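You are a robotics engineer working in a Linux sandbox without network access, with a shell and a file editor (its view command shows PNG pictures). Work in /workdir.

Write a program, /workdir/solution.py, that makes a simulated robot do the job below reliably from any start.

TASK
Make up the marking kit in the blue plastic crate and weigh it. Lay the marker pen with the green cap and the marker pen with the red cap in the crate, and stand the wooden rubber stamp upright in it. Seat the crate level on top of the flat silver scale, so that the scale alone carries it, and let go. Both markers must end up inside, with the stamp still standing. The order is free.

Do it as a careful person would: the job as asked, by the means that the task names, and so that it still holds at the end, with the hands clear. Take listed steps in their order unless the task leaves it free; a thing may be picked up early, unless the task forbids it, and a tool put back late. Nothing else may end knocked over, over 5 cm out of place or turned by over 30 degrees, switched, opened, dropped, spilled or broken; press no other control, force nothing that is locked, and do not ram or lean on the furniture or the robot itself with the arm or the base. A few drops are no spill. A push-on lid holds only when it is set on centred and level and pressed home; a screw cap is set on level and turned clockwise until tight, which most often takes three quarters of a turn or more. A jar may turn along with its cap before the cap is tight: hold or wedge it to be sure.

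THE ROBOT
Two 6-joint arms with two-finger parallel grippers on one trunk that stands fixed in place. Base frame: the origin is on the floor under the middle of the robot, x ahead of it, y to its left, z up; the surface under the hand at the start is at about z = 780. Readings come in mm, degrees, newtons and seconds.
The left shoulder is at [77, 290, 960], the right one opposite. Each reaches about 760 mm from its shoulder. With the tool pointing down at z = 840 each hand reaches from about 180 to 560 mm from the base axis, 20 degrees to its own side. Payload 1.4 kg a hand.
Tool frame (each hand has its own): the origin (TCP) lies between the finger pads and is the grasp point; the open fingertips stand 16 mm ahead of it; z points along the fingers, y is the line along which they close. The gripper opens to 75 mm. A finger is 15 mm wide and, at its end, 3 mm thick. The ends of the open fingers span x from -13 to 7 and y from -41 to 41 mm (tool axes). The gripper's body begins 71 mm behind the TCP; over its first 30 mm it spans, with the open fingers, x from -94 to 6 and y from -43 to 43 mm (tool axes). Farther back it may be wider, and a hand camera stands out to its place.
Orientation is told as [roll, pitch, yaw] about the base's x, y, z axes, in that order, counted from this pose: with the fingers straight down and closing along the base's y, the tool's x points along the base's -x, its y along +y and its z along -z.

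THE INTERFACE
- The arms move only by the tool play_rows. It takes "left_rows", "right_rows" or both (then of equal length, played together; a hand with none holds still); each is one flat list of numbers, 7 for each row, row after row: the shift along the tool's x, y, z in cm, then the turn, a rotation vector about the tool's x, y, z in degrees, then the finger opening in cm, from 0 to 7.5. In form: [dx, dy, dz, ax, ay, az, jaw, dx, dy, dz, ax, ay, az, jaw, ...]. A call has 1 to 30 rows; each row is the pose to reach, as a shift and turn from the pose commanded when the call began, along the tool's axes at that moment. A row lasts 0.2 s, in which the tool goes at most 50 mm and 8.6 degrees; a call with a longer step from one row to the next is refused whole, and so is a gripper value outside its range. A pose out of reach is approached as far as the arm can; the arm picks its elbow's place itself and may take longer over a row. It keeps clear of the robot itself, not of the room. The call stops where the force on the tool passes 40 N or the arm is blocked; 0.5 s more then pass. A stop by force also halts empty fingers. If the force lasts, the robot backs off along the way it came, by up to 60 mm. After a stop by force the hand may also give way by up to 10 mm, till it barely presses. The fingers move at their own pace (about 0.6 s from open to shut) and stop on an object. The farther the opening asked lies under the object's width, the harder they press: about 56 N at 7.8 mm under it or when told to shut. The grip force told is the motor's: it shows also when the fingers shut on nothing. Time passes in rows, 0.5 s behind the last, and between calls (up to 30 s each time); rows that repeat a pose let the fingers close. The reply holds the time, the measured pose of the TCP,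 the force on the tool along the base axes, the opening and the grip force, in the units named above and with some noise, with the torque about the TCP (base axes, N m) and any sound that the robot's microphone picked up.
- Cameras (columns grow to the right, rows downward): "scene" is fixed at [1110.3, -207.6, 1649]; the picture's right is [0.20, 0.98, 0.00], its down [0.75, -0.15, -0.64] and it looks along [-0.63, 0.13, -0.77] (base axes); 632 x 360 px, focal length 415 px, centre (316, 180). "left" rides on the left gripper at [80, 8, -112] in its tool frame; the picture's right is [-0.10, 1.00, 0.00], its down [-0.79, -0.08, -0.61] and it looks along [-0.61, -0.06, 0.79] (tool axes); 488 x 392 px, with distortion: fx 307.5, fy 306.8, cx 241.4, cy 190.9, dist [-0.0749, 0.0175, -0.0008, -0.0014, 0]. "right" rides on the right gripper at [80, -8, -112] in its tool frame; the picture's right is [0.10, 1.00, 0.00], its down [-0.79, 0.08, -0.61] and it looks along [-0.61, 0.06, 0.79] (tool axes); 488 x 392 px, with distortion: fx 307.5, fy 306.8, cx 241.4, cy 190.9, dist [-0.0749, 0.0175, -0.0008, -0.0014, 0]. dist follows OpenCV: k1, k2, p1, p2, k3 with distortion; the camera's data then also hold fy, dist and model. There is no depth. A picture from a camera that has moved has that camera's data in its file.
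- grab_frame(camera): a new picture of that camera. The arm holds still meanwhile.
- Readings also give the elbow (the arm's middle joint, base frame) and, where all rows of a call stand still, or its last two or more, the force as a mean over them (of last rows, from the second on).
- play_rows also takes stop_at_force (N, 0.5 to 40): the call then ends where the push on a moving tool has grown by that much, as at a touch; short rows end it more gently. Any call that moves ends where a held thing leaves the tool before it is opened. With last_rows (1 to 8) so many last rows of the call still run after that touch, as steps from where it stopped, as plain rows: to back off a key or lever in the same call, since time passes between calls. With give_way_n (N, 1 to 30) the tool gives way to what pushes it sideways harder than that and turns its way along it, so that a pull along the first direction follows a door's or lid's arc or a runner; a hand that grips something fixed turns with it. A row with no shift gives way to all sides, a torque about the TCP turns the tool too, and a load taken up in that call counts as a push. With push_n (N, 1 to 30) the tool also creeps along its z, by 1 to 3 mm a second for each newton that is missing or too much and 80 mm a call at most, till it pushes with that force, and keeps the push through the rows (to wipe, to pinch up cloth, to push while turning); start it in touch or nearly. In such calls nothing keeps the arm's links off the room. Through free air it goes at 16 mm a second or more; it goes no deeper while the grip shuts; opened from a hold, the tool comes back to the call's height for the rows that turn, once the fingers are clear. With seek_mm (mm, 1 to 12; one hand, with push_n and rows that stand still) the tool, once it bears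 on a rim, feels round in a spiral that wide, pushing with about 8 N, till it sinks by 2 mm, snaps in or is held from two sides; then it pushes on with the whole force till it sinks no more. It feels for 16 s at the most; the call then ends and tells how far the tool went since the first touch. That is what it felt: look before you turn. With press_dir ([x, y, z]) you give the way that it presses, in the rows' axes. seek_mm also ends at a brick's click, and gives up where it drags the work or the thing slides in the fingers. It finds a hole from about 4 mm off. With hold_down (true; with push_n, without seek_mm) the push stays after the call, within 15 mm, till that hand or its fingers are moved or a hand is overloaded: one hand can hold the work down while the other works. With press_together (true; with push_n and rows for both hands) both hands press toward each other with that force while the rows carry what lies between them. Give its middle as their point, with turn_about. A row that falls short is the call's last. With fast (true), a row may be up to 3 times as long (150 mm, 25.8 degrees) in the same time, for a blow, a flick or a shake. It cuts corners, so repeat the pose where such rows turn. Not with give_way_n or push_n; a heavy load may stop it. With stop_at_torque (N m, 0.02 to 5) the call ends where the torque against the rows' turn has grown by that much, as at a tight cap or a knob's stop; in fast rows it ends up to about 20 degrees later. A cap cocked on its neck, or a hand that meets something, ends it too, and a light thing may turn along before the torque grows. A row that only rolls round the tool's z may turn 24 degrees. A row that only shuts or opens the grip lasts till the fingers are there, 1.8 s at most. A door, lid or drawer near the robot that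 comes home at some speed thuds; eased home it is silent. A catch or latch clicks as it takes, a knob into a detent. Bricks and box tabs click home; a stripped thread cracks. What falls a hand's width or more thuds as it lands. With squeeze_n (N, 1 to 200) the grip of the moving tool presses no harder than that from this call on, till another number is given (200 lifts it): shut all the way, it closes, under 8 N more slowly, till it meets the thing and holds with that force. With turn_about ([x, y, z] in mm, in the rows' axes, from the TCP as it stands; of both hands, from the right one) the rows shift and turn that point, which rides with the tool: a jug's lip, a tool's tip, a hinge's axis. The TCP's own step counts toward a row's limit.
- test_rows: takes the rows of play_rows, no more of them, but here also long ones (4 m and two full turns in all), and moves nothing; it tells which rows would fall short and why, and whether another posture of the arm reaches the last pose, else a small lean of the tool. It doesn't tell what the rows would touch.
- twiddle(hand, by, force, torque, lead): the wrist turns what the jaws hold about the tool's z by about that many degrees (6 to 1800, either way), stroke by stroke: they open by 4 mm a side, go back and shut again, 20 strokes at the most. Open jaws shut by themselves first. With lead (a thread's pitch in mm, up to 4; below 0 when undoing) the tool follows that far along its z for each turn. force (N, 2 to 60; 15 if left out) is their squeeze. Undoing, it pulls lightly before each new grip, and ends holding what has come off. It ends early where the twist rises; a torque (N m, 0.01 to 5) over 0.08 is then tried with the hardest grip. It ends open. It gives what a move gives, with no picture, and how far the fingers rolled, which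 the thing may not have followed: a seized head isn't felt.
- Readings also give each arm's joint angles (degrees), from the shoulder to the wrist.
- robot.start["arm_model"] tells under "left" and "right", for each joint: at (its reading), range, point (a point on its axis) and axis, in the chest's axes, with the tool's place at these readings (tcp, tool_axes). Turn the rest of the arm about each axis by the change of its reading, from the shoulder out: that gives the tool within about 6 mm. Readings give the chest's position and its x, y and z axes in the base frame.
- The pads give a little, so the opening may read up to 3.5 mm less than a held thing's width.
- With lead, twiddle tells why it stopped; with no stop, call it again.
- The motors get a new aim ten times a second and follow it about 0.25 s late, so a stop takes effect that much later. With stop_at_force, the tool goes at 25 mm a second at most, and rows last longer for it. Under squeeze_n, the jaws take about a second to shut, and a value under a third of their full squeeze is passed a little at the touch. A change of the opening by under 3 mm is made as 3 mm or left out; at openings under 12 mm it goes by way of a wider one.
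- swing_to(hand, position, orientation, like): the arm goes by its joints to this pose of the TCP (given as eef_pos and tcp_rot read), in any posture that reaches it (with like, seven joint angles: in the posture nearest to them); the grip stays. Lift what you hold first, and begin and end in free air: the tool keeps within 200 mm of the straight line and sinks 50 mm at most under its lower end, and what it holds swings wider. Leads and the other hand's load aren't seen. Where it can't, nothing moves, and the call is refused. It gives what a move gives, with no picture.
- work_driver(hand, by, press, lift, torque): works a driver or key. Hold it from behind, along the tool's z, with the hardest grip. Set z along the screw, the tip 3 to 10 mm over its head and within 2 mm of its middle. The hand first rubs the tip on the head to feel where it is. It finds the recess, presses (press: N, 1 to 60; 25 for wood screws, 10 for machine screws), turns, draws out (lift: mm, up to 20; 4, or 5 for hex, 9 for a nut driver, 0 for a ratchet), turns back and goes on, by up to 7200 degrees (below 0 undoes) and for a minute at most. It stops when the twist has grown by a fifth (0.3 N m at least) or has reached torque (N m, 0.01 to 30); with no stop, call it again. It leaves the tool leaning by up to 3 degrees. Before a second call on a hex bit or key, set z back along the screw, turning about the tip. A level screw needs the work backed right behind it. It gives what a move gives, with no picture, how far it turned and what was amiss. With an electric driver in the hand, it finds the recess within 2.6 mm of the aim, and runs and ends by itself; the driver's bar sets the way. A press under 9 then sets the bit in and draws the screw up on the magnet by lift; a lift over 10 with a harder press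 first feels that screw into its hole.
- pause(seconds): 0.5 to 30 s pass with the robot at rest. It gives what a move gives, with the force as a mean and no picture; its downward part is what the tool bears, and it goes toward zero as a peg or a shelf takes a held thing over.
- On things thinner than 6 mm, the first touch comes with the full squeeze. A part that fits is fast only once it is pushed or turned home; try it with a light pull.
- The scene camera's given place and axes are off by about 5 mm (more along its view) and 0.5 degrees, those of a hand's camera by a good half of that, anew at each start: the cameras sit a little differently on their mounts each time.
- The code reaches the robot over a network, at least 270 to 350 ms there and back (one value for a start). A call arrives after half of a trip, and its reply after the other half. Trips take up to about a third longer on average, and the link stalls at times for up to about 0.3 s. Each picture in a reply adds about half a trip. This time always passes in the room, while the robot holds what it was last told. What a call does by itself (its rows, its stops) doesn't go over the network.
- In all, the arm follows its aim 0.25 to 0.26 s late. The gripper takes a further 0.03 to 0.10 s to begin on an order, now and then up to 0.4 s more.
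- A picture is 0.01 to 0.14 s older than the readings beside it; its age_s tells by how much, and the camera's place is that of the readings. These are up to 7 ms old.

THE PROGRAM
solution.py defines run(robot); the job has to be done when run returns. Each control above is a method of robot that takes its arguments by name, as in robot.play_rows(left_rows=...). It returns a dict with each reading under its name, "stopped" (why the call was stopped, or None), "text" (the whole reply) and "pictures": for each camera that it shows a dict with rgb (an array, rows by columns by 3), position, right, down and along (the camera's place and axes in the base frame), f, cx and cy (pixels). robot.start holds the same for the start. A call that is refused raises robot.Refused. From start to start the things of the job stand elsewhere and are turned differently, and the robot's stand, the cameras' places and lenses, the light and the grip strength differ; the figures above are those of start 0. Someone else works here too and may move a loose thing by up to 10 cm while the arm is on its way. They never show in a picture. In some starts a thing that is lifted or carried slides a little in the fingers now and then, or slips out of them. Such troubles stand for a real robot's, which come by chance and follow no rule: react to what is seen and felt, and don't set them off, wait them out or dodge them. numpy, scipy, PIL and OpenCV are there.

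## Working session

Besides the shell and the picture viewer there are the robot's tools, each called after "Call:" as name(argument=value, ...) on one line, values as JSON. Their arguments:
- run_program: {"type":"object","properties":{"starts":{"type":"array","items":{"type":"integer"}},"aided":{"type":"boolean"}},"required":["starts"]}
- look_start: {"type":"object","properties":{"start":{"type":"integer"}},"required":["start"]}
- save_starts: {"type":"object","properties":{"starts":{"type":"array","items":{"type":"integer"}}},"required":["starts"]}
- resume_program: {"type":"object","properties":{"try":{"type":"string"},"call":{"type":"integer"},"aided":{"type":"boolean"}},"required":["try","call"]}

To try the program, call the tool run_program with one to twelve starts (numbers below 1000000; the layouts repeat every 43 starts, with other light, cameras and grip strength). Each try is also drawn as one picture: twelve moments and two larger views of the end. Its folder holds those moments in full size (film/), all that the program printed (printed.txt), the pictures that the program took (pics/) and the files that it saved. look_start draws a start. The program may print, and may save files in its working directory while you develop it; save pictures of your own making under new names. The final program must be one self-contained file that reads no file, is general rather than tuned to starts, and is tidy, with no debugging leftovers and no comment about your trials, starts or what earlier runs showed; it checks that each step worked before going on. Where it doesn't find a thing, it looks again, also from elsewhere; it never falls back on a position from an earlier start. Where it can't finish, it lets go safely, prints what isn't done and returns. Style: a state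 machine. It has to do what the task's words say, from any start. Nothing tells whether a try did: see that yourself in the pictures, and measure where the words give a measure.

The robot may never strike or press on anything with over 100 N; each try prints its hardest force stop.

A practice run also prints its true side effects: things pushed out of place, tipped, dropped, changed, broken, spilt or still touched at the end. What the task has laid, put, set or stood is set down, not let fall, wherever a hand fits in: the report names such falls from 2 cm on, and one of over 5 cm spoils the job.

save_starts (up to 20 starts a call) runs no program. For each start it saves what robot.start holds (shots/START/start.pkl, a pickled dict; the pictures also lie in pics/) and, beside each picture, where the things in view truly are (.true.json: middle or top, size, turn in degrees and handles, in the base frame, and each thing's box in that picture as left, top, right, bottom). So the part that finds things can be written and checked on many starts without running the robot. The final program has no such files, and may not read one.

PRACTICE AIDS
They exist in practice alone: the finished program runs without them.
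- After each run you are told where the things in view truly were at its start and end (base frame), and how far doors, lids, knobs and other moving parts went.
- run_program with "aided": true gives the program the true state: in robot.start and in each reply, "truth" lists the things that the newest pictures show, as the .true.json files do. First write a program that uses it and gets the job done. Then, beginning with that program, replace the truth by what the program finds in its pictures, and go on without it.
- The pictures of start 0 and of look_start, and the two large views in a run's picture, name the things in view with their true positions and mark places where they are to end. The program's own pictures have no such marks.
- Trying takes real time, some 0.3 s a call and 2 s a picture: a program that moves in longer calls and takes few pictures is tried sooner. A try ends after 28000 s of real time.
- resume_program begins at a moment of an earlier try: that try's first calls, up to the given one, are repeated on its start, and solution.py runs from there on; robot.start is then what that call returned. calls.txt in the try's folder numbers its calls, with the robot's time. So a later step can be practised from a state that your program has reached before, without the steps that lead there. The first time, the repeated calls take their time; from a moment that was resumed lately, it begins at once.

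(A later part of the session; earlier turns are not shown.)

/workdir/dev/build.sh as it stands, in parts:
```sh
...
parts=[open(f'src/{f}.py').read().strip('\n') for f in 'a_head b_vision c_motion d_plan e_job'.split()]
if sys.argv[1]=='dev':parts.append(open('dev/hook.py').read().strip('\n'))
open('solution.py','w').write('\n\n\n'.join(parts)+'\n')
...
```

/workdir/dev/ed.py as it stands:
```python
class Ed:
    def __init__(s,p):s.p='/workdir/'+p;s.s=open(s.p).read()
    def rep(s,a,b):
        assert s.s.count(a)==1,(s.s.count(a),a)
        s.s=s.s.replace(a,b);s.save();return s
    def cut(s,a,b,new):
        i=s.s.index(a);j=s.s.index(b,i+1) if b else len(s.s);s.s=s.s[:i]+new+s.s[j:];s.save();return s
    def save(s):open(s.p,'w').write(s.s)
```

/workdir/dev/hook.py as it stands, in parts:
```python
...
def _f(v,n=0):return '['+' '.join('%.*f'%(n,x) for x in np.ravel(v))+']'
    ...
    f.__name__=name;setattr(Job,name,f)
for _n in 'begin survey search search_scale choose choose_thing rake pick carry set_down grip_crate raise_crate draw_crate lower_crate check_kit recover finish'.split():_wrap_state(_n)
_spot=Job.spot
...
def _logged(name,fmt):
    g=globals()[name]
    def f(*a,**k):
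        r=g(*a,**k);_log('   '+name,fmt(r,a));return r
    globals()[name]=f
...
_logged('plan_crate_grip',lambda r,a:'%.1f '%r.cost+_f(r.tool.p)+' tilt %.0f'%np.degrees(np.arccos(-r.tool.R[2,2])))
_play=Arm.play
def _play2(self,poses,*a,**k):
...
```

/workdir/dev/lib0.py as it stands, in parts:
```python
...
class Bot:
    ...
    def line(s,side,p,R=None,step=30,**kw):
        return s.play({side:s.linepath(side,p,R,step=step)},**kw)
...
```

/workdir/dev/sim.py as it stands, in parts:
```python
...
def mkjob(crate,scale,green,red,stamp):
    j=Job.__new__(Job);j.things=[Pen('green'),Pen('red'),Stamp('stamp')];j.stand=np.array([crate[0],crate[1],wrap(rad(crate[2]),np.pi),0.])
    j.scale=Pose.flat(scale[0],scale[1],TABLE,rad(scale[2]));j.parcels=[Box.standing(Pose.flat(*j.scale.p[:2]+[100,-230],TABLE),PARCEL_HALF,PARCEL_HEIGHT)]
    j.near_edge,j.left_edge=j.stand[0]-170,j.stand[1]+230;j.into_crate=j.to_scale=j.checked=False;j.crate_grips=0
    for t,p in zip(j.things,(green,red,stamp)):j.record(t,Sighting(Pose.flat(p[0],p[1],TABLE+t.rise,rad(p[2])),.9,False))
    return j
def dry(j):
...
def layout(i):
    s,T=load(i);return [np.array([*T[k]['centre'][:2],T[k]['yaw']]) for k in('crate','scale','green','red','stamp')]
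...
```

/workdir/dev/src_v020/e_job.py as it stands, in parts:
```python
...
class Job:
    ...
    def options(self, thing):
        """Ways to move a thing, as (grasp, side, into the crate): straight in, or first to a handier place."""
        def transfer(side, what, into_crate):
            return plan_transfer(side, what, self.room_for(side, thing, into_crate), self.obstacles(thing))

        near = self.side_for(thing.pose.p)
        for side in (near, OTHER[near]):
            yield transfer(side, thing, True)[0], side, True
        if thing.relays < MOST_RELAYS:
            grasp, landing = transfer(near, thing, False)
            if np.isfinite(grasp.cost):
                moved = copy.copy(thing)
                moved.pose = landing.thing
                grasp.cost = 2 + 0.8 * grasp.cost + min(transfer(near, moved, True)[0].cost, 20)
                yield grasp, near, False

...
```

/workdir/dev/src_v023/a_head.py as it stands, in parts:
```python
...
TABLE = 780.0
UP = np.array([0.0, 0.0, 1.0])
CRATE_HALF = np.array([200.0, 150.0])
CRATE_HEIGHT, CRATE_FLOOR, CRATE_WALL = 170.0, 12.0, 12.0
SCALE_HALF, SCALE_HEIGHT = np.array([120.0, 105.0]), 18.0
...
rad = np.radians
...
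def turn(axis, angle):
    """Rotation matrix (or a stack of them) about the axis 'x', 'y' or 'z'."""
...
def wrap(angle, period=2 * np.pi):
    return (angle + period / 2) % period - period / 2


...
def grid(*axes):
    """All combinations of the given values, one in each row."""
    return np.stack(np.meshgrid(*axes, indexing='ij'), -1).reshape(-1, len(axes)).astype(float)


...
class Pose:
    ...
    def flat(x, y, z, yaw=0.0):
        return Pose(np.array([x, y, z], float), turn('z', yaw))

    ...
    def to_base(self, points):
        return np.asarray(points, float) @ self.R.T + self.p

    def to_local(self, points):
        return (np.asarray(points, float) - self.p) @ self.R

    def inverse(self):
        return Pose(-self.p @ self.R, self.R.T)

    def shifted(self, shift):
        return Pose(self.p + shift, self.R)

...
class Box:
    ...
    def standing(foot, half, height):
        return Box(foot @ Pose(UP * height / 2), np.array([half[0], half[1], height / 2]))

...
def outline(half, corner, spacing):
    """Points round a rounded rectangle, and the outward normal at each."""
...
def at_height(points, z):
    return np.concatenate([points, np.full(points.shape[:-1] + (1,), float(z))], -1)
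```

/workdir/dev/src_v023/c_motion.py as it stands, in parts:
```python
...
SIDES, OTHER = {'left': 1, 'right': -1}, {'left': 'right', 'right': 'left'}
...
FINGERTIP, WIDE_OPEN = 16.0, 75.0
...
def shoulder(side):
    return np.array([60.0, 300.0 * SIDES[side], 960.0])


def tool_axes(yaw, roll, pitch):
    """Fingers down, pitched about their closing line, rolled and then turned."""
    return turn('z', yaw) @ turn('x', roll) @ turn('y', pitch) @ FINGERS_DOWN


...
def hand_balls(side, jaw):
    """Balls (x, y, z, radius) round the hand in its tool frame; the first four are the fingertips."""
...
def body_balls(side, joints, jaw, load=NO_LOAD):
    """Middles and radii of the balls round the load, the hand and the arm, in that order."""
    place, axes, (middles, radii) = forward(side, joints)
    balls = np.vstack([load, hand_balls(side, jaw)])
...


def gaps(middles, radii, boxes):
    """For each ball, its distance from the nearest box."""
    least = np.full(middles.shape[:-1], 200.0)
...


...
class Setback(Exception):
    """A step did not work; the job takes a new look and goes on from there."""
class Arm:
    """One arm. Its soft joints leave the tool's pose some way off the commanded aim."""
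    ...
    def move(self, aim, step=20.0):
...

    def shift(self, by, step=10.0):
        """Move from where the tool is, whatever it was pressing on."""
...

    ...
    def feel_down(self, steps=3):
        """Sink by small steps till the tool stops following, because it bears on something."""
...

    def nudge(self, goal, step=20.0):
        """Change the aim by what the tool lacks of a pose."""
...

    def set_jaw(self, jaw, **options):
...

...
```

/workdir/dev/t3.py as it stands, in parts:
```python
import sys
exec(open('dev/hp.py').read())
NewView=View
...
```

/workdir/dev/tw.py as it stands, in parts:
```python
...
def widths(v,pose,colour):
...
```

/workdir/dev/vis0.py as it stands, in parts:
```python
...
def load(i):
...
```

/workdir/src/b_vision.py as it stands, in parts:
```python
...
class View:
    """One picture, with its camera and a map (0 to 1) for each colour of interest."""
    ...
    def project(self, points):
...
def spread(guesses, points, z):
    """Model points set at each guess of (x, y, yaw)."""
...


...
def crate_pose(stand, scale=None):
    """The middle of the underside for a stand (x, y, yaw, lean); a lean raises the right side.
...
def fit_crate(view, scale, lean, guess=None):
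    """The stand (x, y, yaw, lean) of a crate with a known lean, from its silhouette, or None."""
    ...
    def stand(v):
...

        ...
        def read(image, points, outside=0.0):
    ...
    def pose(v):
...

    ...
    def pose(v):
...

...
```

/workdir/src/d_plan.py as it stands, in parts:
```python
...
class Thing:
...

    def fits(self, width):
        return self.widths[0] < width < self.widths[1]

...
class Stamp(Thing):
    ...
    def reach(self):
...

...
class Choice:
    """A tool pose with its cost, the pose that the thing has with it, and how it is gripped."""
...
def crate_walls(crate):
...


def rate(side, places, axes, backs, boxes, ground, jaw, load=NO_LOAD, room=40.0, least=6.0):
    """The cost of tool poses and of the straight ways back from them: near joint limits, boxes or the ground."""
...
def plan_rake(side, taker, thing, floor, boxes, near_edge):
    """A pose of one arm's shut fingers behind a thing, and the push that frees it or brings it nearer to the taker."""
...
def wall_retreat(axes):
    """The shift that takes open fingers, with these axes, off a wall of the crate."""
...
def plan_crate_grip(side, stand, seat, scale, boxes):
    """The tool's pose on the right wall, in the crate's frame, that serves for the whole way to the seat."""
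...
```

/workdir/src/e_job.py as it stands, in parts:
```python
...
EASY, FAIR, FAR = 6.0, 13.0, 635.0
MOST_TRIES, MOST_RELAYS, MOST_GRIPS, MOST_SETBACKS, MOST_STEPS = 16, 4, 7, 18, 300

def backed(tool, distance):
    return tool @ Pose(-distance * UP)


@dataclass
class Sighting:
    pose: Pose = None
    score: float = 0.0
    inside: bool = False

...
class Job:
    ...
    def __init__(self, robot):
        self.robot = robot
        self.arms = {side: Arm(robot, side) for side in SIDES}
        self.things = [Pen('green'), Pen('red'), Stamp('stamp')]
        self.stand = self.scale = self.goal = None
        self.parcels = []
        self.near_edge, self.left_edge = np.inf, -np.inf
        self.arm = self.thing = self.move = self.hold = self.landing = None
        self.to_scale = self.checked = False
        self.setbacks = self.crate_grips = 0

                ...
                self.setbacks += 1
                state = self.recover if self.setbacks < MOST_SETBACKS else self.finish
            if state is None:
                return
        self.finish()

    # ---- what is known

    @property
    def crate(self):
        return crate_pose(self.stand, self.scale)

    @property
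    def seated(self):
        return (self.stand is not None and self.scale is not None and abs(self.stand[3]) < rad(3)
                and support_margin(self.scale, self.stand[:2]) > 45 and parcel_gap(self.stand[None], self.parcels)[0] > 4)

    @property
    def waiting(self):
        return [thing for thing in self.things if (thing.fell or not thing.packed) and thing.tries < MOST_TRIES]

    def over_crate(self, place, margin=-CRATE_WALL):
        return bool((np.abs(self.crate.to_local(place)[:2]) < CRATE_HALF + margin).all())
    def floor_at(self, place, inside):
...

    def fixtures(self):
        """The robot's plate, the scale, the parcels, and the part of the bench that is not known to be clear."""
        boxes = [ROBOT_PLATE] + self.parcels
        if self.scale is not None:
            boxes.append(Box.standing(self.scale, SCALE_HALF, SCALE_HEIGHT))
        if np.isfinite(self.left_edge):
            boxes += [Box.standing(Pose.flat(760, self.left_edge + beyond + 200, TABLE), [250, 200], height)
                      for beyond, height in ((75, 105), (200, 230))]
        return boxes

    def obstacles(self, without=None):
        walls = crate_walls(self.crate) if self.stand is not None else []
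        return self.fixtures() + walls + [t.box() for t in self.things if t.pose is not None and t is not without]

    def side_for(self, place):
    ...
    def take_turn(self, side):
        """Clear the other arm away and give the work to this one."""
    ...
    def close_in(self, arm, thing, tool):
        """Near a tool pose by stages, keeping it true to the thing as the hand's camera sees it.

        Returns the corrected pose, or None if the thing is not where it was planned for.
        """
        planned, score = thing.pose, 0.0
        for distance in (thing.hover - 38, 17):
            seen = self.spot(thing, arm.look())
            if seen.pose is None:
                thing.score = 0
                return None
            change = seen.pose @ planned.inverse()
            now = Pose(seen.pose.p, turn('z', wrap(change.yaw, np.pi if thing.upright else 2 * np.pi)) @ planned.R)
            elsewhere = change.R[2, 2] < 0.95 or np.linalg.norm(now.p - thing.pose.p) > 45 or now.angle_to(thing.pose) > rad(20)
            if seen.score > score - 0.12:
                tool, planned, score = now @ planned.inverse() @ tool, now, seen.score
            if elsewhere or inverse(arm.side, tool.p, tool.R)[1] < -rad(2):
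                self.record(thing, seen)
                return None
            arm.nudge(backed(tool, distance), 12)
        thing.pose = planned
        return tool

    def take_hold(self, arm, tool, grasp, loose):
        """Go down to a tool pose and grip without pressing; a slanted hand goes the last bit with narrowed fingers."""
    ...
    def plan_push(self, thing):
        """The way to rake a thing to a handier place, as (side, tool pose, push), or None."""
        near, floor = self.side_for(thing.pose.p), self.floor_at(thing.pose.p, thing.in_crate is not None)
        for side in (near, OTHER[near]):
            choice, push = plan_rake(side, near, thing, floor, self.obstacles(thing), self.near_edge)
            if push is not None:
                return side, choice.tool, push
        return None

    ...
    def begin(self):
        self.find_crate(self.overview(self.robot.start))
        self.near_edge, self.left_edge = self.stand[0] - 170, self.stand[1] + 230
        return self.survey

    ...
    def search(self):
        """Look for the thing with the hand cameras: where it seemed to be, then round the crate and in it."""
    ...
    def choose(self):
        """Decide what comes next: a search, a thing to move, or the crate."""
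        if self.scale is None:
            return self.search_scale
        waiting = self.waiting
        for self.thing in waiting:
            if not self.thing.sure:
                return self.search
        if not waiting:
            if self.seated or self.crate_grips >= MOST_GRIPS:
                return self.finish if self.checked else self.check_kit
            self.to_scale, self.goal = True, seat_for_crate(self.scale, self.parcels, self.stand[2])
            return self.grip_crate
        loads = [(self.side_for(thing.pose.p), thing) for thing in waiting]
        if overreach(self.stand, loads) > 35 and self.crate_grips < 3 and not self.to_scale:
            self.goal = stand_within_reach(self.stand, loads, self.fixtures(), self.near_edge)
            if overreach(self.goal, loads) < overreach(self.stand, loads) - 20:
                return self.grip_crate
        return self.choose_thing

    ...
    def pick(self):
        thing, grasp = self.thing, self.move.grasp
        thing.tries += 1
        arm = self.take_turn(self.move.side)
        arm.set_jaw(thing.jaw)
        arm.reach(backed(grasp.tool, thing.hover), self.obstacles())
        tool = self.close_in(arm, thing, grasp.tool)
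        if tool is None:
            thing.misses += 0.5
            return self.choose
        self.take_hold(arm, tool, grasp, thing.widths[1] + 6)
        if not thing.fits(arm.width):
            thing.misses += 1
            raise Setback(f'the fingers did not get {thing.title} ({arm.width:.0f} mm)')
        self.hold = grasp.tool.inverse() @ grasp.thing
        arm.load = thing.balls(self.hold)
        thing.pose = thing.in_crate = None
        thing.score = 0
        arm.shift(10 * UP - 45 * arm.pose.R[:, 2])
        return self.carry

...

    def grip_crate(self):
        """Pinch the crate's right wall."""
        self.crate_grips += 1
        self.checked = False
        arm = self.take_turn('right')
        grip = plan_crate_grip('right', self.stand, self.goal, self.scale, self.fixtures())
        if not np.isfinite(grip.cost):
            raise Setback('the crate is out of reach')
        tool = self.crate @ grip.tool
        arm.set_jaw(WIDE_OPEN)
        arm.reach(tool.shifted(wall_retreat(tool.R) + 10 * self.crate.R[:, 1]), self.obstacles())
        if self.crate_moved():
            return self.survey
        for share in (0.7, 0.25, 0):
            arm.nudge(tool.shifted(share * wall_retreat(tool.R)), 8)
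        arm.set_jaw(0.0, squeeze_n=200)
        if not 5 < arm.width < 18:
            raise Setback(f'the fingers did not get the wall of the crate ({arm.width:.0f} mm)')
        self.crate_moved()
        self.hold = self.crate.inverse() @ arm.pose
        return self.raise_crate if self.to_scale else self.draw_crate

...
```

View /workdir/dev/v.png

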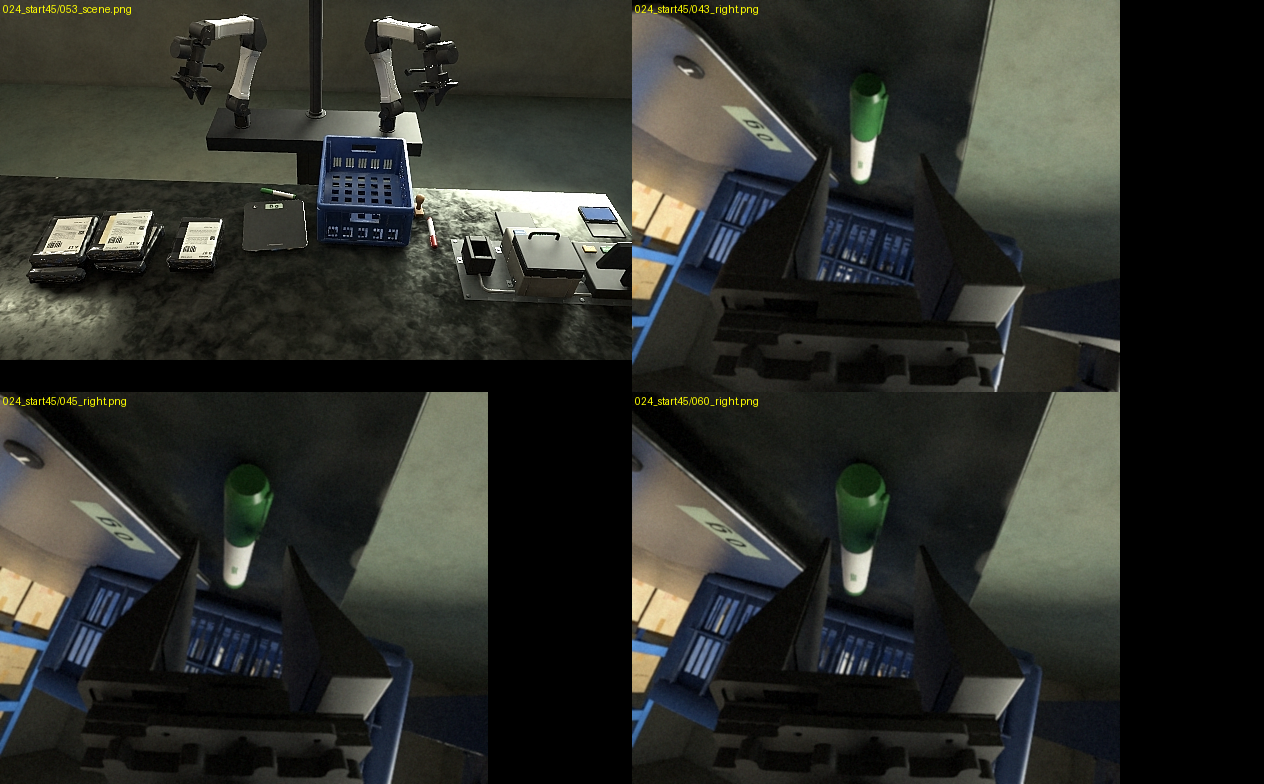

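```bash
cd /workdir; cat > dev/t4.py <<'E'
import re,glob,numpy as np
R=[]
for d in sorted(glob.glob('runs/02[234]_*')):
    s=open(d+'/log.txt').read()
    for m in re.finditer(r'^pick #\d+ t=\d+ (\w+)\n((?:   .*\n)+)',s,re.M):
        b=m[2];p=re.search(r'tilt (\d+) into=\w+ tool \[(.*)\] (\w) sq(\d+) roll (-?\d+)',b)
        sp=re.findall(r'spot \w+ [\d.]+ \[\S+ \S+ (\d+)\]',b)
        if 'nudge' not in b or len(sp)<2:continue
        after=b[b.rindex('spot'):]
        rows=re.findall(r'n=(\d+) at \[\S+ \S+ (\d+)\] off \[\S+ \S+ (\S+)\].* F \[(.*)\] w',after)
        if len(rows)<4:continue
        F=max(np.linalg.norm(np.array(r[3].split(),float)) for r in rows)
        R.append((m[1],int(p[1]),int(p[5]),int(sp[-1]),min(int(r[1]) for r in rows),max(int(r[2]) for r in rows),F,len(rows),int(p[2].split()[0])))
P=[r for r in R if r[0]!='stamp'];P.sort(key=lambda r:r[3])
print('tilt roll zfit zlow off F')
print('; '.join('%d %d %d %d %d %.0f'%r[1:7] for r in P))
print('stamp','; '.join('%d %d %d %d %d %.0f'%r[1:7] for r in R if r[0]=='stamp'))
A=np.array([r[1:] for r in P],float);t=np.radians(A[:,0]);ro=np.radians(abs(A[:,1]))
pit=np.arccos(np.clip(np.cos(t)/np.cos(ro),0,1))
tip=A[:,3]-(12*np.cos(t)+4+4*np.sin(pit)+17*np.sin(ro))-780
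print('tip at lowest: mean %.1f sd %.1f min %.0f max %.0f; corr with zfit %.2f; sd after zfit %.1f'%(tip.mean(),tip.std(),tip.min(),tip.max(),np.corrcoef(tip,A[:,2])[0,1],(tip-A[:,2]).std()))
E
python3 dev/t4.py
```

```text
tilt roll zfit zlow off F
17 -7 779 796 22 14; 30 0 781 795 17 19; 14 14 782 797 17 28; 0 0 783 795 16 14; 8 0 783 795 14 14; 26 -21 783 803 23 12; 38 -7 783 800 22 29; 30 0 784 793 17 9; 8 0 785 798 17 8; 20 14 785 805 27 10; 8 0 785 797 17 8; 20 -14 785 804 22 13; 0 0 785 796 14 17; 26 -14 785 798 19 13; 26 -14 785 799 17 16; 0 0 785 792 11 12; 10 7 786 798 15 6; 16 14 786 804 19 9; 16 14 786 801 17 11; 16 -14 786 797 13 14; 26 -14 786 799 18 13; 8 0 786 792 9 7; 10 -7 786 799 18 6; 10 -7 786 801 21 7; 17 -7 787 796 10 6; 0 0 787 793 10 8; 14 14 788 802 19 11; 0 0 788 795 11 9; 0 0 788 796 13 8; 24 7 788 800 19 15; 0 0 788 795 12 7; 24 7 788 798 14 12; 10 -7 788 799 14 14; 26 -14 788 803 24 10; 17 7 789 800 14 10; 8 0 789 797 12 8; 24 7 789 800 17 9; 14 -14 789 802 16 6; 15 0 790 797 11 8; 8 0 791 798 10 5; 0 0 791 796 9 4; 15 0 791 798 13 5; 17 7 791 802 19 8; 30 0 791 800 15 15; 26 14 791 803 16 16; 24 -7 792 799 11 9; 17 -7 792 800 12 10; 10 7 793 802 16 7; 17 -7 793 799 13 10; 16 14 793 800 7 5; 8 0 793 798 6 7; 40 -14 794 808 20 11; 23 0 794 799 17 14; 31 -7 794 803 15 9; 23 0 795 799 10 13; 26 -14 795 805 14 10; 7 -7 796 798 11 9; 45 7 798 806 15 14; 20 14 798 808 12 11; 38 -7 800 803 10 14; 24 -7 802 805 8 13; 38 7 804 807 11 16
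stamp 39 10 780 809 28 15; 27 14 780 807 15 15; 38 5 780 805 20 11; 23 0 780 794 10 4; 23 0 780 797 14 8; 16 -5 780 801 15 9; 38 -5 780 804 19 13; 23 -5 780 795 12 8; 30 5 780 798 8 8; 18 -10 780 801 12 9; 30 0 780 797 11 9; 18 8 796 801 16 9; 40 0 796 794 7 7; 31 -10 780 802 12 19; 40 -14 780 798 12 11; 23 0 780 798 14 8; 30 -20 780 805 15 18; 16 5 780 801 16 10; 8 0 780 798 10 6; 9 5 780 803 18 9; 18 -10 780 787 9 7; 17 -14 780 805 19 7; 30 0 780 796 9 9; 30 0 780 797 10 14; 27 -14 780 798 10 10; 38 0 780 800 12 22; 30 5 780 802 13 12; 21 -14 780 802 17 11; 18 -10 780 801 15 9; 15 0 780 794 6 5; 23 5 780 802 13 12; 30 0 780 799 11 18
tip at lowest: mean 1.2 sd 3.0 min -4 max 9; corr with zfit 0.70; sd after zfit 3.6
```

```bash
cd /workdir; python3 - <<'E'
import sys;sys.path.insert(0,'dev')
from ed import Ed
e=Ed('src/e_job.py')
e.rep('''    return tool @ Pose(-distance * UP)
''','''    return tool @ Pose(-distance * UP)


def kept_above(tool, floor, side, jaw):
    """A tool pose, raised by as much as its fingertips would reach below a floor."""
    tips = hand_balls(side, jaw)[:4]
    return tool.shifted(max(floor - min(tool.to_base(tips[:, :3])[:, 2] - tips[:, 3]), 0) * UP)
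''')
e.rep('''        planned, score = thing.pose, 0.0
''','''        planned, score, floor = thing.pose, 0.0, self.floor_under(thing)
''')
e.rep('''            arm.nudge(backed(tool, distance), 12)
        thing.pose = planned
        return tool
''','''            goal = kept_above(tool, floor, arm.side, thing.loose)
            arm.nudge(backed(goal, distance), 12)
        thing.pose = planned
        return goal
''')
e.rep("self.take_hold(arm, tool, grasp, thing.widths[1] + 6)","self.take_hold(arm, tool, grasp, thing.loose)")
e.rep('''        near, floor = self.side_for(thing.pose.p), self.floor_at(thing.pose.p, thing.in_crate is not None)
        for side in (near, OTHER[near]):
            choice, push = plan_rake(side, near, thing, floor, self.obstacles(thing), self.near_edge)
''','''        near = self.side_for(thing.pose.p)
        for side in (near, OTHER[near]):
            choice, push = plan_rake(side, near, thing, self.floor_under(thing), self.obstacles(thing), self.near_edge)
''')
e.rep('''    def fixtures(self):
''','''    def floor_under(self, thing):
        return self.floor_at(thing.pose.p, thing.in_crate is not None)

    def fixtures(self):
''')
Ed('src/d_plan.py').rep('''    def fits(self, width):
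''','''    @property
    def loose(self):
        """An opening of the fingers that just leaves it free."""
        return self.widths[1] + 6

    def fits(self, width):
''')
E
dev/build.sh dev; cat dev/sim.py; cat shots/72/pics/000_scene.true.json | tr -d ' \n' | cut -c1-1500
```

```text
1713 solution.py
# kinematic dry run of the planning on seen layouts: dev/sim.py [jitter seed] layouts...
import sys,time,pickle,numpy as np
exec(open('dev/vis0.py').read())
for f in 'a_head b_vision c_motion d_plan e_job'.split():exec(open(f'src/{f}.py').read())
def mkjob(crate,scale,green,red,stamp):
    j=Job.__new__(Job);j.things=[Pen('green'),Pen('red'),Stamp('stamp')];j.stand=np.array([crate[0],crate[1],wrap(rad(crate[2]),np.pi),0.])
    j.scale=Pose.flat(scale[0],scale[1],TABLE,rad(scale[2]));j.parcels=[Box.standing(Pose.flat(*j.scale.p[:2]+[100,-230],TABLE),PARCEL_HALF,PARCEL_HEIGHT)]
    j.near_edge,j.left_edge=j.stand[0]-170,j.stand[1]+230;j.into_crate=j.to_scale=j.checked=False;j.crate_grips=0
    for t,p in zip(j.things,(green,red,stamp)):j.record(t,Sighting(Pose.flat(p[0],p[1],TABLE+t.rise,rad(p[2])),.9,False))
    return j
def dry(j):
    o=[]
    for _ in range(14):
        s=j.choose()
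        if s==j.grip_crate:
            g=plan_crate_grip('right',j.stand,j.goal,j.scale,j.fixtures());j.crate_grips+=1
            o.append('%s%.0f'%('SEAT' if j.to_scale else 'pull%d,%d:'%(*(j.goal-j.stand)[:2],),g.cost))
            if j.to_scale:break
            j.stand=j.goal
            for t in j.things:
                if t.in_crate is not None:t.pose=j.crate@t.in_crate
            continue
        s=j.choose_thing();t=j.thing
        if s==j.rake:
            near=j.side_for(t.pose.p)
            c,push=plan_rake(near,near,t,TABLE,j.obstacles(t),j.near_edge);o.append('RAKE%s %.0f'%(t.name[0],c.cost))
            if push is None:break
            t.pose=t.pose.shifted(push*.4);t.tries+=1;continue
        j.side,j.into_crate=j.move.side,j.move.into_crate;g=j.move.grasp;g.cost=j.move.cost;t.tries+=1;hold=g.tool.inverse()@g.thing;t.pose=None
        l=plan_set_down(j.side,t,hold,j.room_for(j.side,t,j.into_crate),j.obstacles())
        o.append('%s%s%s%.0f/%d'%(t.name[0],'' if j.into_crate else 'R','k'*(g.squeeze<30),g.cost,np.degrees(np.arccos(min(1,-g.tool.R[2,2]))))+('r%d'%np.degrees(np.arcsin(abs(g.tool.R[2,1]))))*(t.name=='red'))
        t.relays+=not j.into_crate;j.record(t,Sighting(l.thing,.9,j.into_crate))
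    return ' '.join(o)
def layout(i):
    s,T=load(i);return [np.array([*T[k]['centre'][:2],T[k]['yaw']]) for k in('crate','scale','green','red','stamp')]
if __name__=='__main__':
    for i in sys.argv[1:]:
        try:print(i,dry(mkjob(*layout(int(i)))),end='; ',flush=True)
        except KeyError as e:print(i,'missing',e,end='; ')
{"time_s":0.0,"things":[{"name":"markerpen","centre":[333.0,-212.0,789.0],"size":[135.0,20.0,18.0],"yaw":102.0,"tilt":0,"foot_top_z":[780.0,798.0],"box":[361,103,384,126]},{"name":"routecrate","top":[951.0,298.0,793.0],"size":[362.0,262.0],"yaw":132.0},{"name":"markerpen","centre":[550.0,375.0,789.0],"size":[135.0,20.0,18.0],"yaw":0.0,"tilt":0,"foot_top_z":[780.0,798.0],"box":[352,249,401,266]},{"name":"rubberstamp","centre":[401.0,460.0,819.0],"size":[62.0,32.0,78.0],"yaw":12.0,"tilt":0,"foot_top_z":[780.0,858.0],"handles":[[401.0,460.0,841.0]],"box":[429,252,455,280]},{"name":"plasticcrate","centre":[952.0,298.0,866.0],"size":[400.0,300.0,170.0],"yaw":132.0,"tilt":0,"foot_top_z":[780.0,953.0],"handles":[[1083.0,153.0,935.0],[821.0,442.0,938.0]],"box":[103,165,315,356]},{"name":"kitchenscale","centre":[510.0,-125.0,789.0],"size":[210.0,240.0,18.0],"yaw":90.0,"tilt":0,"foot_top_z":[780.0,798.0],"box":[294,114,375,163]},{"name":"kitchenscaletarebutton","centre":[600.0,-57.0,799.0],"handles":[[600.0,-57.0,801.0]],"moves":"slides","axis":[0.0,0.0,-1.0],"now":-0.0,"shut_open":[0.0,2.0]}]}
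```

```bash
cd /workdir; cat > dev/t5.py <<'E'
exec(open('dev/hp.py').read())
from PIL import Image
ims=[]
for n in (29,72):
    s=pickle.load(open(f'shots/{n}/start.pkl','rb'));v=View(s['pictures']['scene'])
    xs=np.arange(250,1250,2.);ys=np.arange(800,-400,-2.)
    P=at_height(grid(xs[::-1],ys).reshape(len(xs),-1,2),TABLE);px=v.project(P).astype(np.float32)
    im=cv2.remap(np.asarray(s['pictures']['scene']['rgb']),px[...,0],px[...,1],cv2.INTER_CUBIC)
    im=(255*(im/255.)**.6).astype(np.uint8)
    for x in range(300,1250,100):cv2.line(im,(0,int((1248-x)/2)),(600,int((1248-x)/2)),(255,255,0),1);cv2.putText(im,str(x),(2,int((1248-x)/2)-2),0,.4,(255,255,0))
    for y in range(-300,800,100):cv2.line(im,(int((800-y)/2),0),(int((800-y)/2),500),(255,255,0),1);cv2.putText(im,str(y),(int((800-y)/2)+2,495),0,.4,(255,255,0))
    ims.append(im);print(fit_crate(v,None,0.)*[1,1,57.3,57.3])
Image.fromarray(np.hstack(ims)).save('dev/v.png')
sc=Pose.flat(510,-125,TABLE,rad(90))
for st in [(952,298,-48),(850,250,-25),(795,175,0),(780,175,-10),(760,175,0),(760,175,-10),(740,160,-15),(730,160,0),(700,200,-20)]:
    st=np.array([st[0],st[1],rad(st[2]),0.]);print(st[:2],round(np.degrees(st[2])),[round(plan_crate_grip(s,st,st,sc,[]).cost,1) for s in('right','left')])
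E
python3 dev/t5.py
```

```text
[946.7860983  299.54227796 -46.23860811   0.        ]
[937.75546254 299.32079003 -48.3830371    0.        ]
[952. 298.] -48 [np.float64(inf), np.float64(inf)]
[850. 250.] -25 [np.float64(inf), np.float64(2.6)]
[795. 175.] 0 [np.float64(inf), np.float64(3.8)]
[780. 175.] -10 [np.float64(inf), np.float64(1.6)]
[760. 175.] 0 [np.float64(inf), np.float64(2.0)]
[760. 175.] -10 [np.float64(inf), np.float64(1.5)]
[740. 160.] -15 [np.float64(inf), np.float64(1.4)]
[730. 160.] 0 [np.float64(15.4), np.float64(1.5)]
[700. 200.] -20 [np.float64(inf), np.float64(1.3)]
```

View /workdir/dev/v.png

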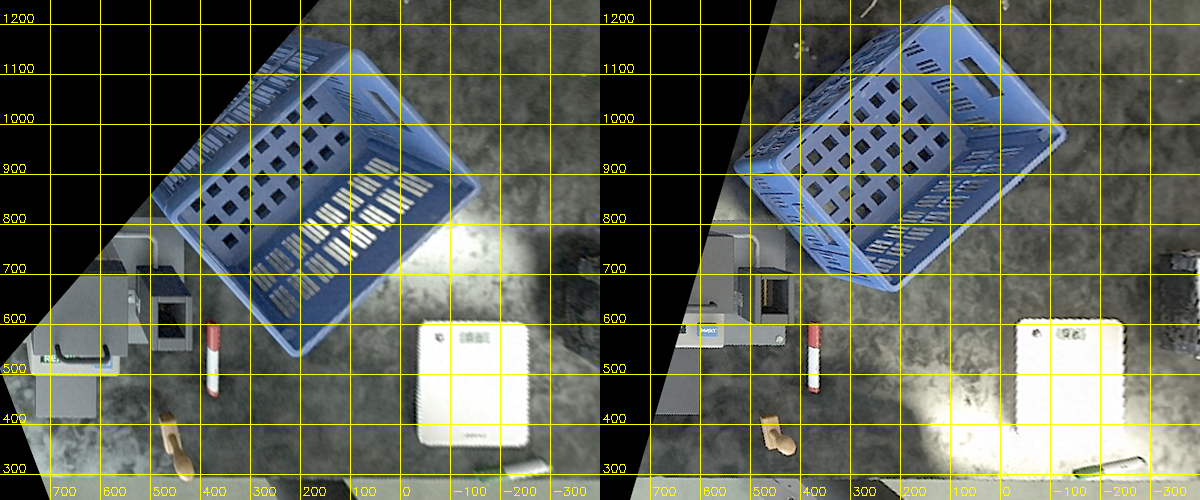

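```bash
cd /workdir; cp -r src dev/src_v024; python3 - <<'E'
import sys;sys.path.insert(0,'dev')
from ed import Ed
d=Ed('src/d_plan.py')
d.s+='''

def astray(stand):
    """Whether the crate stands too far off, or too much askew, for the right arm to take it by its wall."""
    wall = crate_pose(stand).to_base([-160, -CRATE_HALF[1], 0])
    return abs(stand[2]) > rad(20) or np.linalg.norm((wall - shoulder('right'))[:2]) > 580


def tow_course(stand, corner, scale, boxes):
    """The cost and the first stroke of the best straight pull at a corner, which the crate trails, to beside the scale."""
    step, friction_radius = 30.0, 130.0
    rim = at_height(outline(CRATE_HALF, 14, 20)[0], 0)
    headings = stand[2] + np.arctan2(corner[1], corner[0]) + rad(np.arange(-70, 71, 10))
    steps = step * turn('z', headings)[:, :, 0]
    hooks, yaws, crowding, costs = crate_pose(stand).to_base(corner), np.full_like(headings, stand[2]), 0, []
    for _ in range(16):
        yaws = yaws + np.cross(turn('z', yaws) @ corner, steps)[:, 2] / (corner @ corner + friction_radius ** 2)
        hooks = hooks + steps
        x, y, _ = (hooks - turn('z', yaws) @ corner).T
        free = gaps(spread(np.stack([x, y, yaws], -1), rim, TABLE + 9), 0, boxes).min(-1)
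        crowding = crowding + (np.maximum(45 - free, 0) / 40) ** 2
        costs.append(crowding + (np.maximum(x - 640, 0) / 60) ** 2 + ((y - scale.p[1] - 300) / 50) ** 2 + (yaws / rad(10)) ** 2)
    count, best = np.unravel_index(np.argmin(costs), np.shape(costs))
    return np.min(costs), np.clip(count + 1, 2, 4) * steps[best]


def plan_tow(stand, scale, boxes):
    """The arm, the pose of its shut fingers hooked into a corner of the crate, and the stroke that tows it nearer."""
    crate, best = crate_pose(stand), (None, Choice(), None)
    inset, depth, swing, pitch = grid([36, 42, 48], [10, 15, 20, 25, 30, 40], rad([-15, 0, 15]), rad(np.arange(-70, -24, 4))).T
    for signs in grid([-1, 1], [-1, 1]):
        corner = at_height(signs * (CRATE_HALF - 25), 0)
        course, stroke = tow_course(stand, corner, scale, boxes)
        tips = crate.to_base(np.column_stack([signs * (CRATE_HALF - inset[:, None]), CRATE_HEIGHT - depth]))
        for side in SIDES:
            x, y, _ = crate.to_base(corner) - shoulder(side)
            axes = tool_axes(np.arctan2(y, x) + swing, 0 * pitch, pitch)
            places = tips - FINGERTIP * axes[..., 2]
            costs = (course + (pitch / rad(30)) ** 2 + ((40 - depth) / 10) ** 2 + (swing / rad(20)) ** 2
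                     + rate(side, places, axes, wall_retreat(axes), boxes + crate_walls(crate), TABLE, 0.0)
                     + rate(side, places, axes, stroke, boxes, TABLE, 0.0))
            i = costs.argmin()
            if costs[i] < best[1].cost:
                best = (side, Choice(costs[i], Pose(places[i], axes[i])), stroke)
    return best
'''
d.save()
e=Ed('src/e_job.py')
e.rep('''        self.near_edge, self.left_edge = self.stand[0] - 170, self.stand[1] + 230
''','''        if not astray(self.stand):
            self.near_edge, self.left_edge = self.stand[0] - 170, self.stand[1] + 230
''')
e.rep('''        waiting = self.waiting
        for self.thing in waiting:
''','''        if astray(self.stand) and self.tows < MOST_TOWS and not self.to_scale:
            return self.tow_crate
        waiting = self.waiting
        for self.thing in waiting:
''')
e.rep("self.setbacks = self.crate_grips = 0","self.setbacks = self.crate_grips = self.tows = 0")
e.rep("MOST_TRIES, MOST_RELAYS, MOST_GRIPS, MOST_SETBACKS, MOST_STEPS = 16, 4, 7, 18, 300","MOST_TRIES, MOST_RELAYS, MOST_GRIPS, MOST_TOWS, MOST_SETBACKS, MOST_STEPS = 16, 4, 7, 10, 18, 300")
e.rep('''    def grip_crate(self):
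''','''    def tow_crate(self):
        """Hook the shut fingers over the rim in a corner of the crate, and draw it one stroke nearer."""
        self.tows += 1
        side, hook, stroke = plan_tow(self.stand, self.scale, self.obstacles(with_crate=False))
        if side is None:
            self.tows = MOST_TOWS
            raise Setback('no corner of the crate is within reach')
        arm = self.take_turn(side)
        arm.set_jaw(0.0, squeeze_n=20)
        arm.reach(hook.tool.shifted(wall_retreat(hook.tool.R)), self.obstacles())
        arm.nudge(hook.tool.shifted(15 * UP), 10)
        arm.nudge(hook.tool, 5)
        arm.feel_down()
        arm.move(arm.aim.shifted(stroke - 8 * UP), 6)
        arm.shift(wall_retreat(arm.pose.R) * [0.2, 0.2, 1])
        return self.survey

    def grip_crate(self):
''')
e.rep('''    def obstacles(self, without=None):
        walls = crate_walls(self.crate) if self.stand is not None else []
''','''    def obstacles(self, without=None, with_crate=True):
        walls = crate_walls(self.crate) if with_crate and self.stand is not None else []
''')
h=Ed('dev/hook.py').rep("set_down grip_crate","set_down tow_crate grip_crate")
h.rep("_play=Arm.play","_logged('plan_tow',lambda r,a:r[0] and '%s %.1f '%(r[0],r[1].cost)+_f(r[1].tool.p)+' tilt %.0f stroke '%np.degrees(np.arccos(-r[1].tool.R[2,2]))+_f(r[2]))\n_play=Arm.play")
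E
dev/build.sh dev
cat > dev/t6.py <<'E'
exec(open('dev/sim.py').read().split("if __name__")[0])
o=[]
for i in range(30):
    try:c=layout(i)[0]
    except KeyError:continue
    st=np.array([c[0],c[1],wrap(rad(c[2]),np.pi),0.]);o.append('%d:%.0f/%.0f'%(i,np.linalg.norm((crate_pose(st).to_base([-160,-150,0])-shoulder('right'))[:2]),np.degrees(st[2])))
print(' '.join(o))
L=layout(29);j=mkjob(*L);j.left_edge=393;j.near_edge=333
for k in range(8):
    if not astray(j.stand):break
    t=time.time();side,h,stroke=plan_tow(j.stand,j.scale,j.obstacles(with_crate=False))
    if side is None:print('none');break
    print((j.stand*[1,1,57.3,1]).round(),side,round(h.cost,1),h.tool.p.round(),'local tip',j.crate.to_local(h.tool.to_base(UP*16)).round(),'tilt %.0f'%np.degrees(np.arccos(-h.tool.R[2,2])),stroke.round(),'%.1fs'%(time.time()-t))
    c=np.sign(j.crate.to_local(h.tool.p))*[175,125,0];hook=j.crate.to_base(c);yaw=j.stand[2]
    for _ in range(8):yaw+=np.cross(turn('z',yaw)@c,stroke/8)[2]/(c@c+130**2);hook=hook+stroke/8
    j.stand=np.array([*(hook-turn('z',yaw)@c)[:2],yaw,0])
    print('   gap holder',gaps(spread(j.stand[None],at_height(outline(CRATE_HALF,14,10)[0],0),TABLE+9),0,[Box.standing(Pose.flat(680,480,TABLE),[40,40],90)]).min().round(),'scale',gaps(spread(j.stand[None],at_height(outline(CRATE_HALF,14,10)[0],0),TABLE+9),0,[Box.standing(j.scale,SCALE_HALF,18)]).min().round())
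print((j.stand*[1,1,57.3,1]).round());j.tows=0;print(dry(j))
E
python3 dev/t6.py
```

```text
1780 solution.py
0:408/0 1:406/5 2:481/0 3:387/0 4:416/0 5:487/-2 6:430/0 7:421/3 8:385/0 9:423/0 10:552/10 11:311/0 12:519/1 13:400/0 14:401/0 15:325/0 16:398/0 17:339/0 18:294/0 19:434/-1 20:445/-3 21:416/1 22:315/-1 23:391/0 24:310/-3 25:293/-2 26:414/8 27:384/1 28:463/7 29:913/-48
none
[952. 298. -48.   0.]
rR22/14r0 rR23/16r7 rR23/16r7 rR23/16r7 gR23/14 gR23/14 gR23/14 gR23/14 sR24/23 sR24/23 sR24/23 sR24/23 RAKEg inf
```

```bash
cd /workdir; cat > dev/t7.py <<'E'
exec(open('dev/sim.py').read().split("if __name__")[0])
L=layout(29);j=mkjob(*L);j.left_edge=393
crate=j.crate;signs=np.array([-1,-1]);corner=at_height(signs*(CRATE_HALF-25),0)
x,y,_=crate.to_base(corner)-shoulder('left')
for inset in(30,36,42,48):
  for depth in(10,15,20,25):
    o=[]
    for p in range(-74,-50,4):
        ax=tool_axes(np.arctan2(y,x),0,rad(p));tip=crate.to_base([*signs*(CRATE_HALF-inset),CRATE_HEIGHT-depth]);pl=tip-16*ax[:,2]
        q,sl=inverse('left',pl,ax);m,r=body_balls('left',q,0.);g=gaps(m,r,crate_walls(crate));g2=gaps(m,r,j.obstacles(with_crate=False))
        o.append('%5.1f/%3.0f/%3.0f'%(np.degrees(sl),g[:6].min(),g[6:].min()))
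    print(inset,depth,' '.join(o),g2.min().round())
print(np.degrees(q))
E
python3 dev/t7.py
```

```text
30 10  37.3/ -9/ -3  30.2/ -7/  0  22.4/ -6/  3  13.8/ -4/  6   4.7/ -3/  8 -11.2/ -1/ 10 121.0
30 15  37.9/-10/ -7  30.9/ -9/ -5  23.1/ -9/ -2  14.7/ -8/  1   5.6/ -7/  3  -4.0/ -5/  6 119.0
30 20  38.5/-10/-11  31.6/ -9/-10  23.9/ -9/ -7  15.5/ -8/ -4   6.5/ -7/ -2  -3.1/ -6/  1 116.0
30 25  39.1/-10/-11  32.2/ -9/-12  24.6/ -9/-12  16.3/ -8/ -9   7.3/ -7/ -7  -2.2/ -6/ -4 115.0
36 10  32.4/ -4/ -3  25.3/ -3/  0  17.5/ -2/  3   9.0/ -1/  6  -0.1/  1/  8 -11.2/ -4/  8 120.0
36 15  33.0/ -4/ -8  26.0/ -3/ -5  18.2/ -3/ -2   9.8/ -2/  1   0.7/ -1/  3 -11.2/ -5/  3 118.0
36 20  33.5/ -4/-13  26.7/ -3/-10  19.0/ -3/ -7  10.6/ -2/ -4   1.6/ -1/ -2 -11.2/ -4/ -1 117.0
36 25  34.1/ -4/-17  27.3/ -3/-15  19.7/ -3/-12  11.4/ -2/ -9   2.4/ -1/ -7 -11.2/ -3/ -6 115.0
42 10  27.4/  2/ -3  20.4/  3/  0  12.6/  4/  3   4.1/  5/  6 -11.2/  6/  8 -14.5/ -5/  5 120.0
42 15  28.0/  2/ -8  21.1/  3/ -5  13.3/  3/ -2   4.9/  4/  1  -4.1/  5/  3 -13.6/ -5/  1 118.0
42 20  28.6/  2/-13  21.7/  3/-10  14.1/  3/ -7   5.7/  4/ -4  -3.2/  5/ -2 -12.7/ -4/ -3 116.0
42 25  29.1/  2/-18  22.3/  3/-15  14.8/  3/-12   6.5/  4/ -9  -2.4/  5/ -7 -11.8/ -3/ -8 115.0
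48 10  22.5/  8/ -3  15.5/  9/  0   7.7/ 10/  3  -0.8/ 11/  6 -11.2/  5/  6 -19.3/ -6/  3 120.0
48 15  23.0/  8/ -8  16.1/  9/ -5   8.4/  9/ -2   0.0/ 10/  1 -11.2/  6/  1 -18.4/ -5/ -1 118.0
48 20  23.6/  8/-13  16.8/  9/-10   9.1/  9/ -7   0.8/ 10/ -4 -11.2/  7/ -3 -17.6/ -4/ -6 116.0
48 25  24.1/  8/-14  17.4/  9/-13   9.8/  9/-11   1.6/ 10/ -8 -11.2/  8/ -8 -16.7/ -3/-10 113.0
[ 3.3582036  73.61172068 13.76078511 38.62805421 89.70280701 -0.2159258 ]
```

```bash
cd /workdir; python3 - <<'E'
import sys;sys.path.insert(0,'dev')
from ed import Ed
d=Ed('src/d_plan.py')
d.cut('def plan_tow(',None,'''def plan_tow(stand, scale, boxes):
    """The arm, the pose of its shut fingers hooked over the rim in a corner, and the stroke that tows the crate nearer."""
    crate, best = crate_pose(stand), (None, Choice(), None)
    beyond, swing, pitch = grid([25, 32, 40, 50], rad(np.arange(-30, 31, 10)), rad(np.arange(-70, -9, 3))).T
    on_rim = np.stack([np.full_like(beyond, 6), 0 * beyond, FINGERTIP - beyond], -1)
    for signs in grid([-1, 1], [-1, 1]):
        corner = at_height(signs * (CRATE_HALF - 20), 0)
        course, stroke = tow_course(stand, corner, scale, boxes)
        axes = tool_axes(stand[2] + np.arctan2(*-signs[::-1]) + swing, 0 * pitch, pitch)
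        places = crate.to_base(corner + CRATE_HEIGHT * UP) - (axes @ on_rim[..., None])[..., 0]
        for side in SIDES:
            costs = (course + ((40 - beyond * np.cos(pitch)) / 8) ** 2 + (swing / rad(15)) ** 2
                     + rate(side, places + 20 * UP, axes, wall_retreat(axes), boxes + crate_walls(crate), TABLE, 0.0, room=15)
                     + rate(side, places, axes, stroke, boxes, TABLE, 0.0))
            i = costs.argmin()
            if costs[i] < best[1].cost:
                best = (side, Choice(costs[i], Pose(places[i], axes[i])), stroke)
    return best
''')
E
dev/build.sh dev;python3 dev/t6.py | tail -n +2
```

```text
1779 solution.py
[952. 298. -48.   0.] left 24.9 [769. 343. 944.] local tip [-145.  -95.  159.] tilt 70 [ -64. -102.    0.] 0.1s
   gap holder 30.0 scale 200.0
[891. 272. -28.   0.] left 10.8 [701. 250. 935.] local tip [-149.  -99.  146.] tilt 55 [ -63. -102.    0.] 0.1s
   gap holder 28.0 scale 118.0
[812. 228. -12.   0.] left 7.6 [637. 149. 934.] local tip [-145. -105.  144.] tilt 52 [-70. -97.   0.] 0.1s
   gap holder 124.0 scale 22.0
[723. 164.  -2.   0.] left 0.9 [564. 280. 926.] local tip [-155.  105.  134.] tilt 37 [-57.  18.   0.] 0.2s
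   gap holder 96.0 scale 41.0
[674. 193.   2.   0.]
pull-200,-20:inf g2/14 r6/20r14 s4/14 SEAT1
```

```bash
cd /workdir; cat > dev/t7.py <<'E'
exec(open('dev/sim.py').read().split("if __name__")[0])
L=layout(29);j=mkjob(*L);j.left_edge=393
for st in [(674,193,2),(674,170,0),(650,190,0),(640,175,-5),(620,190,0),(600,175,0)]:
    st=np.array([st[0],st[1],rad(st[2]),0.])
    print(st[:2],np.linalg.norm((crate_pose(st).to_base([-160,-150,0])-shoulder('right'))[:2]).round(),[round(float(plan_crate_grip('right',st,st+[dx,-15,0,0],j.scale,j.fixtures()).cost),1) for dx in(0,-50,-100,-150,-200)])
E
python3 dev/t7.py
```

```text
[674. 193.] 570.0 [4.4, 8.8, inf, inf, inf]
[674. 170.] 555.0 [2.8, 4.4, 6.3, 6.3, 10.0]
[650. 190.] 548.0 [2.9, 5.3, 8.0, 8.3, inf]
[640. 175.] 530.0 [2.9, 6.3, inf, inf, inf]
[620. 190.] 525.0 [2.1, 2.7, 3.0, 3.6, 11.9]
[600. 175.] 500.0 [1.5, 1.9, 2.1, 3.2, 6.4]
```

```bash
cd /workdir; python3 - <<'E'
import sys;sys.path.insert(0,'dev')
from ed import Ed
d=Ed('src/d_plan.py')
d.cut('def astray(','def tow_course','''def astray(stand):
    """Whether the crate stands too far off, or too much askew, to be taken by its wall."""
    return stand[0] > 780 or abs(stand[2]) > rad(16)


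''')
e=Ed('src/e_job.py')
e.rep('''        arm = self.take_turn('right')
        grip = plan_crate_grip('right', self.stand, self.goal, self.scale, self.fixtures())
        if not np.isfinite(grip.cost):
            raise Setback('the crate is out of reach')
        tool = self.crate @ grip.tool
''','''        grips = {side: plan_crate_grip(side, self.stand, self.goal, self.scale, self.fixtures()) for side in SIDES}
        side = 'right' if grips['right'].cost < grips['left'].cost + 20 else 'left'
        if not np.isfinite(grips[side].cost):
            raise Setback('the crate is out of reach')
        arm, tool = self.take_turn(side), self.crate @ grips[side].tool
''')
E
dev/build.sh dev
```

```text
1778 solution.py
```

Call:
run_program(starts=[29,72], aided=true)

```text
start 29: the program ran to its end; ended at 456 s after 197 calls; force stops 0; side effects: none; picture: runs/025_start29/film.png
truly, at the start (base frame, mm): marker pen middle [333.0, -212.0, 789.0], turned 102.0 degrees; route crate top [951.0, 298.0, 793.0], turned 132.0 degrees; marker pen middle [550.0, 375.0, 789.0], turned 0.0 degrees; rubber stamp middle [401.0, 460.0, 819.0], turned 12.0 degrees; plastic crate middle [952.0, 298.0, 866.0], turned 132.0 degrees; kitchen scale middle [510.0, -125.0, 789.0], turned 90.0 degrees; kitchen scale tare button middle [600.0, -57.0, 799.0], slid to -0.0 (shut 0.0, open 2.0)
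truly, at the end (base frame, mm): marker pen middle [500.0, -79.0, 818.0], turned -179.0 degrees; marker pen middle [496.0, -38.0, 818.0], turned -21.0 degrees; rubber stamp middle [568.0, -20.0, 849.0], turned -15.0 degrees; plastic crate middle [517.0, -124.0, 883.0], turned 179.0 degrees; kitchen scale middle [510.0, -125.0, 789.0], turned 90.0 degrees
truly, parts that move: kitchen scale tare button slides from 0 (shut) to 2 (open) mm: -0 at the start, -0 to -0 on the way, -0 at the end; print key slides from 0 (shut) to 3 (open) mm: -0 at the start, -0 to -0 on the way, -0 at the end; printer lid turns from 0 (shut) to 105 (open) degrees: -0 at the start, -0 to -0 on the way, -0 at the end
Done: the kit is in the crate, and the crate on the scale.
calls 197 pics 47 clock 455.3 setbacks 0

start 72: the program ran to its end; ended at 459 s after 205 calls; force stops 0; side effects: none; picture: runs/025_start72/film.png
truly, at the start (base frame, mm): marker pen middle [333.0, -212.0, 789.0], turned 102.0 degrees; route crate top [951.0, 298.0, 793.0], turned 132.0 degrees; marker pen middle [550.0, 375.0, 789.0], turned 0.0 degrees; rubber stamp middle [401.0, 460.0, 819.0], turned 12.0 degrees; plastic crate middle [952.0, 298.0, 866.0], turned 132.0 degrees; kitchen scale middle [510.0, -125.0, 789.0], turned 90.0 degrees; kitchen scale tare button middle [600.0, -57.0, 799.0], slid to -0.0 (shut 0.0, open 2.0)
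truly, at the end (base frame, mm): marker pen middle [490.0, -88.0, 818.0], turned 157.0 degrees; marker pen middle [380.0, -150.0, 819.0], turned -92.0 degrees; rubber stamp middle [564.0, -73.0, 849.0], turned 44.0 degrees; plastic crate middle [514.0, -122.0, 883.0], turned 179.0 degrees; kitchen scale middle [510.0, -125.0, 789.0], turned 90.0 degrees
truly, parts that move: kitchen scale tare button slides from 0 (shut) to 2 (open) mm: -0 at the start, -0 to -0 on the way, -0 at the end; right charging contact slides from 0 (shut) to 2 (open) mm: -0 at the start, -0 to -0 on the way, -0 at the end; print key slides from 0 (shut) to 3 (open) mm: -0 at the start, -0 to -0 on the way, -0 at the end; printer lid turns from 0 (shut) to 105 (open) degrees: -0 at the start, -0 to -0 on the way, -0 at the end
Done: the kit is in the crate, and the crate on the scale.
calls 205 pics 50 clock 458.0 setbacks 0
```

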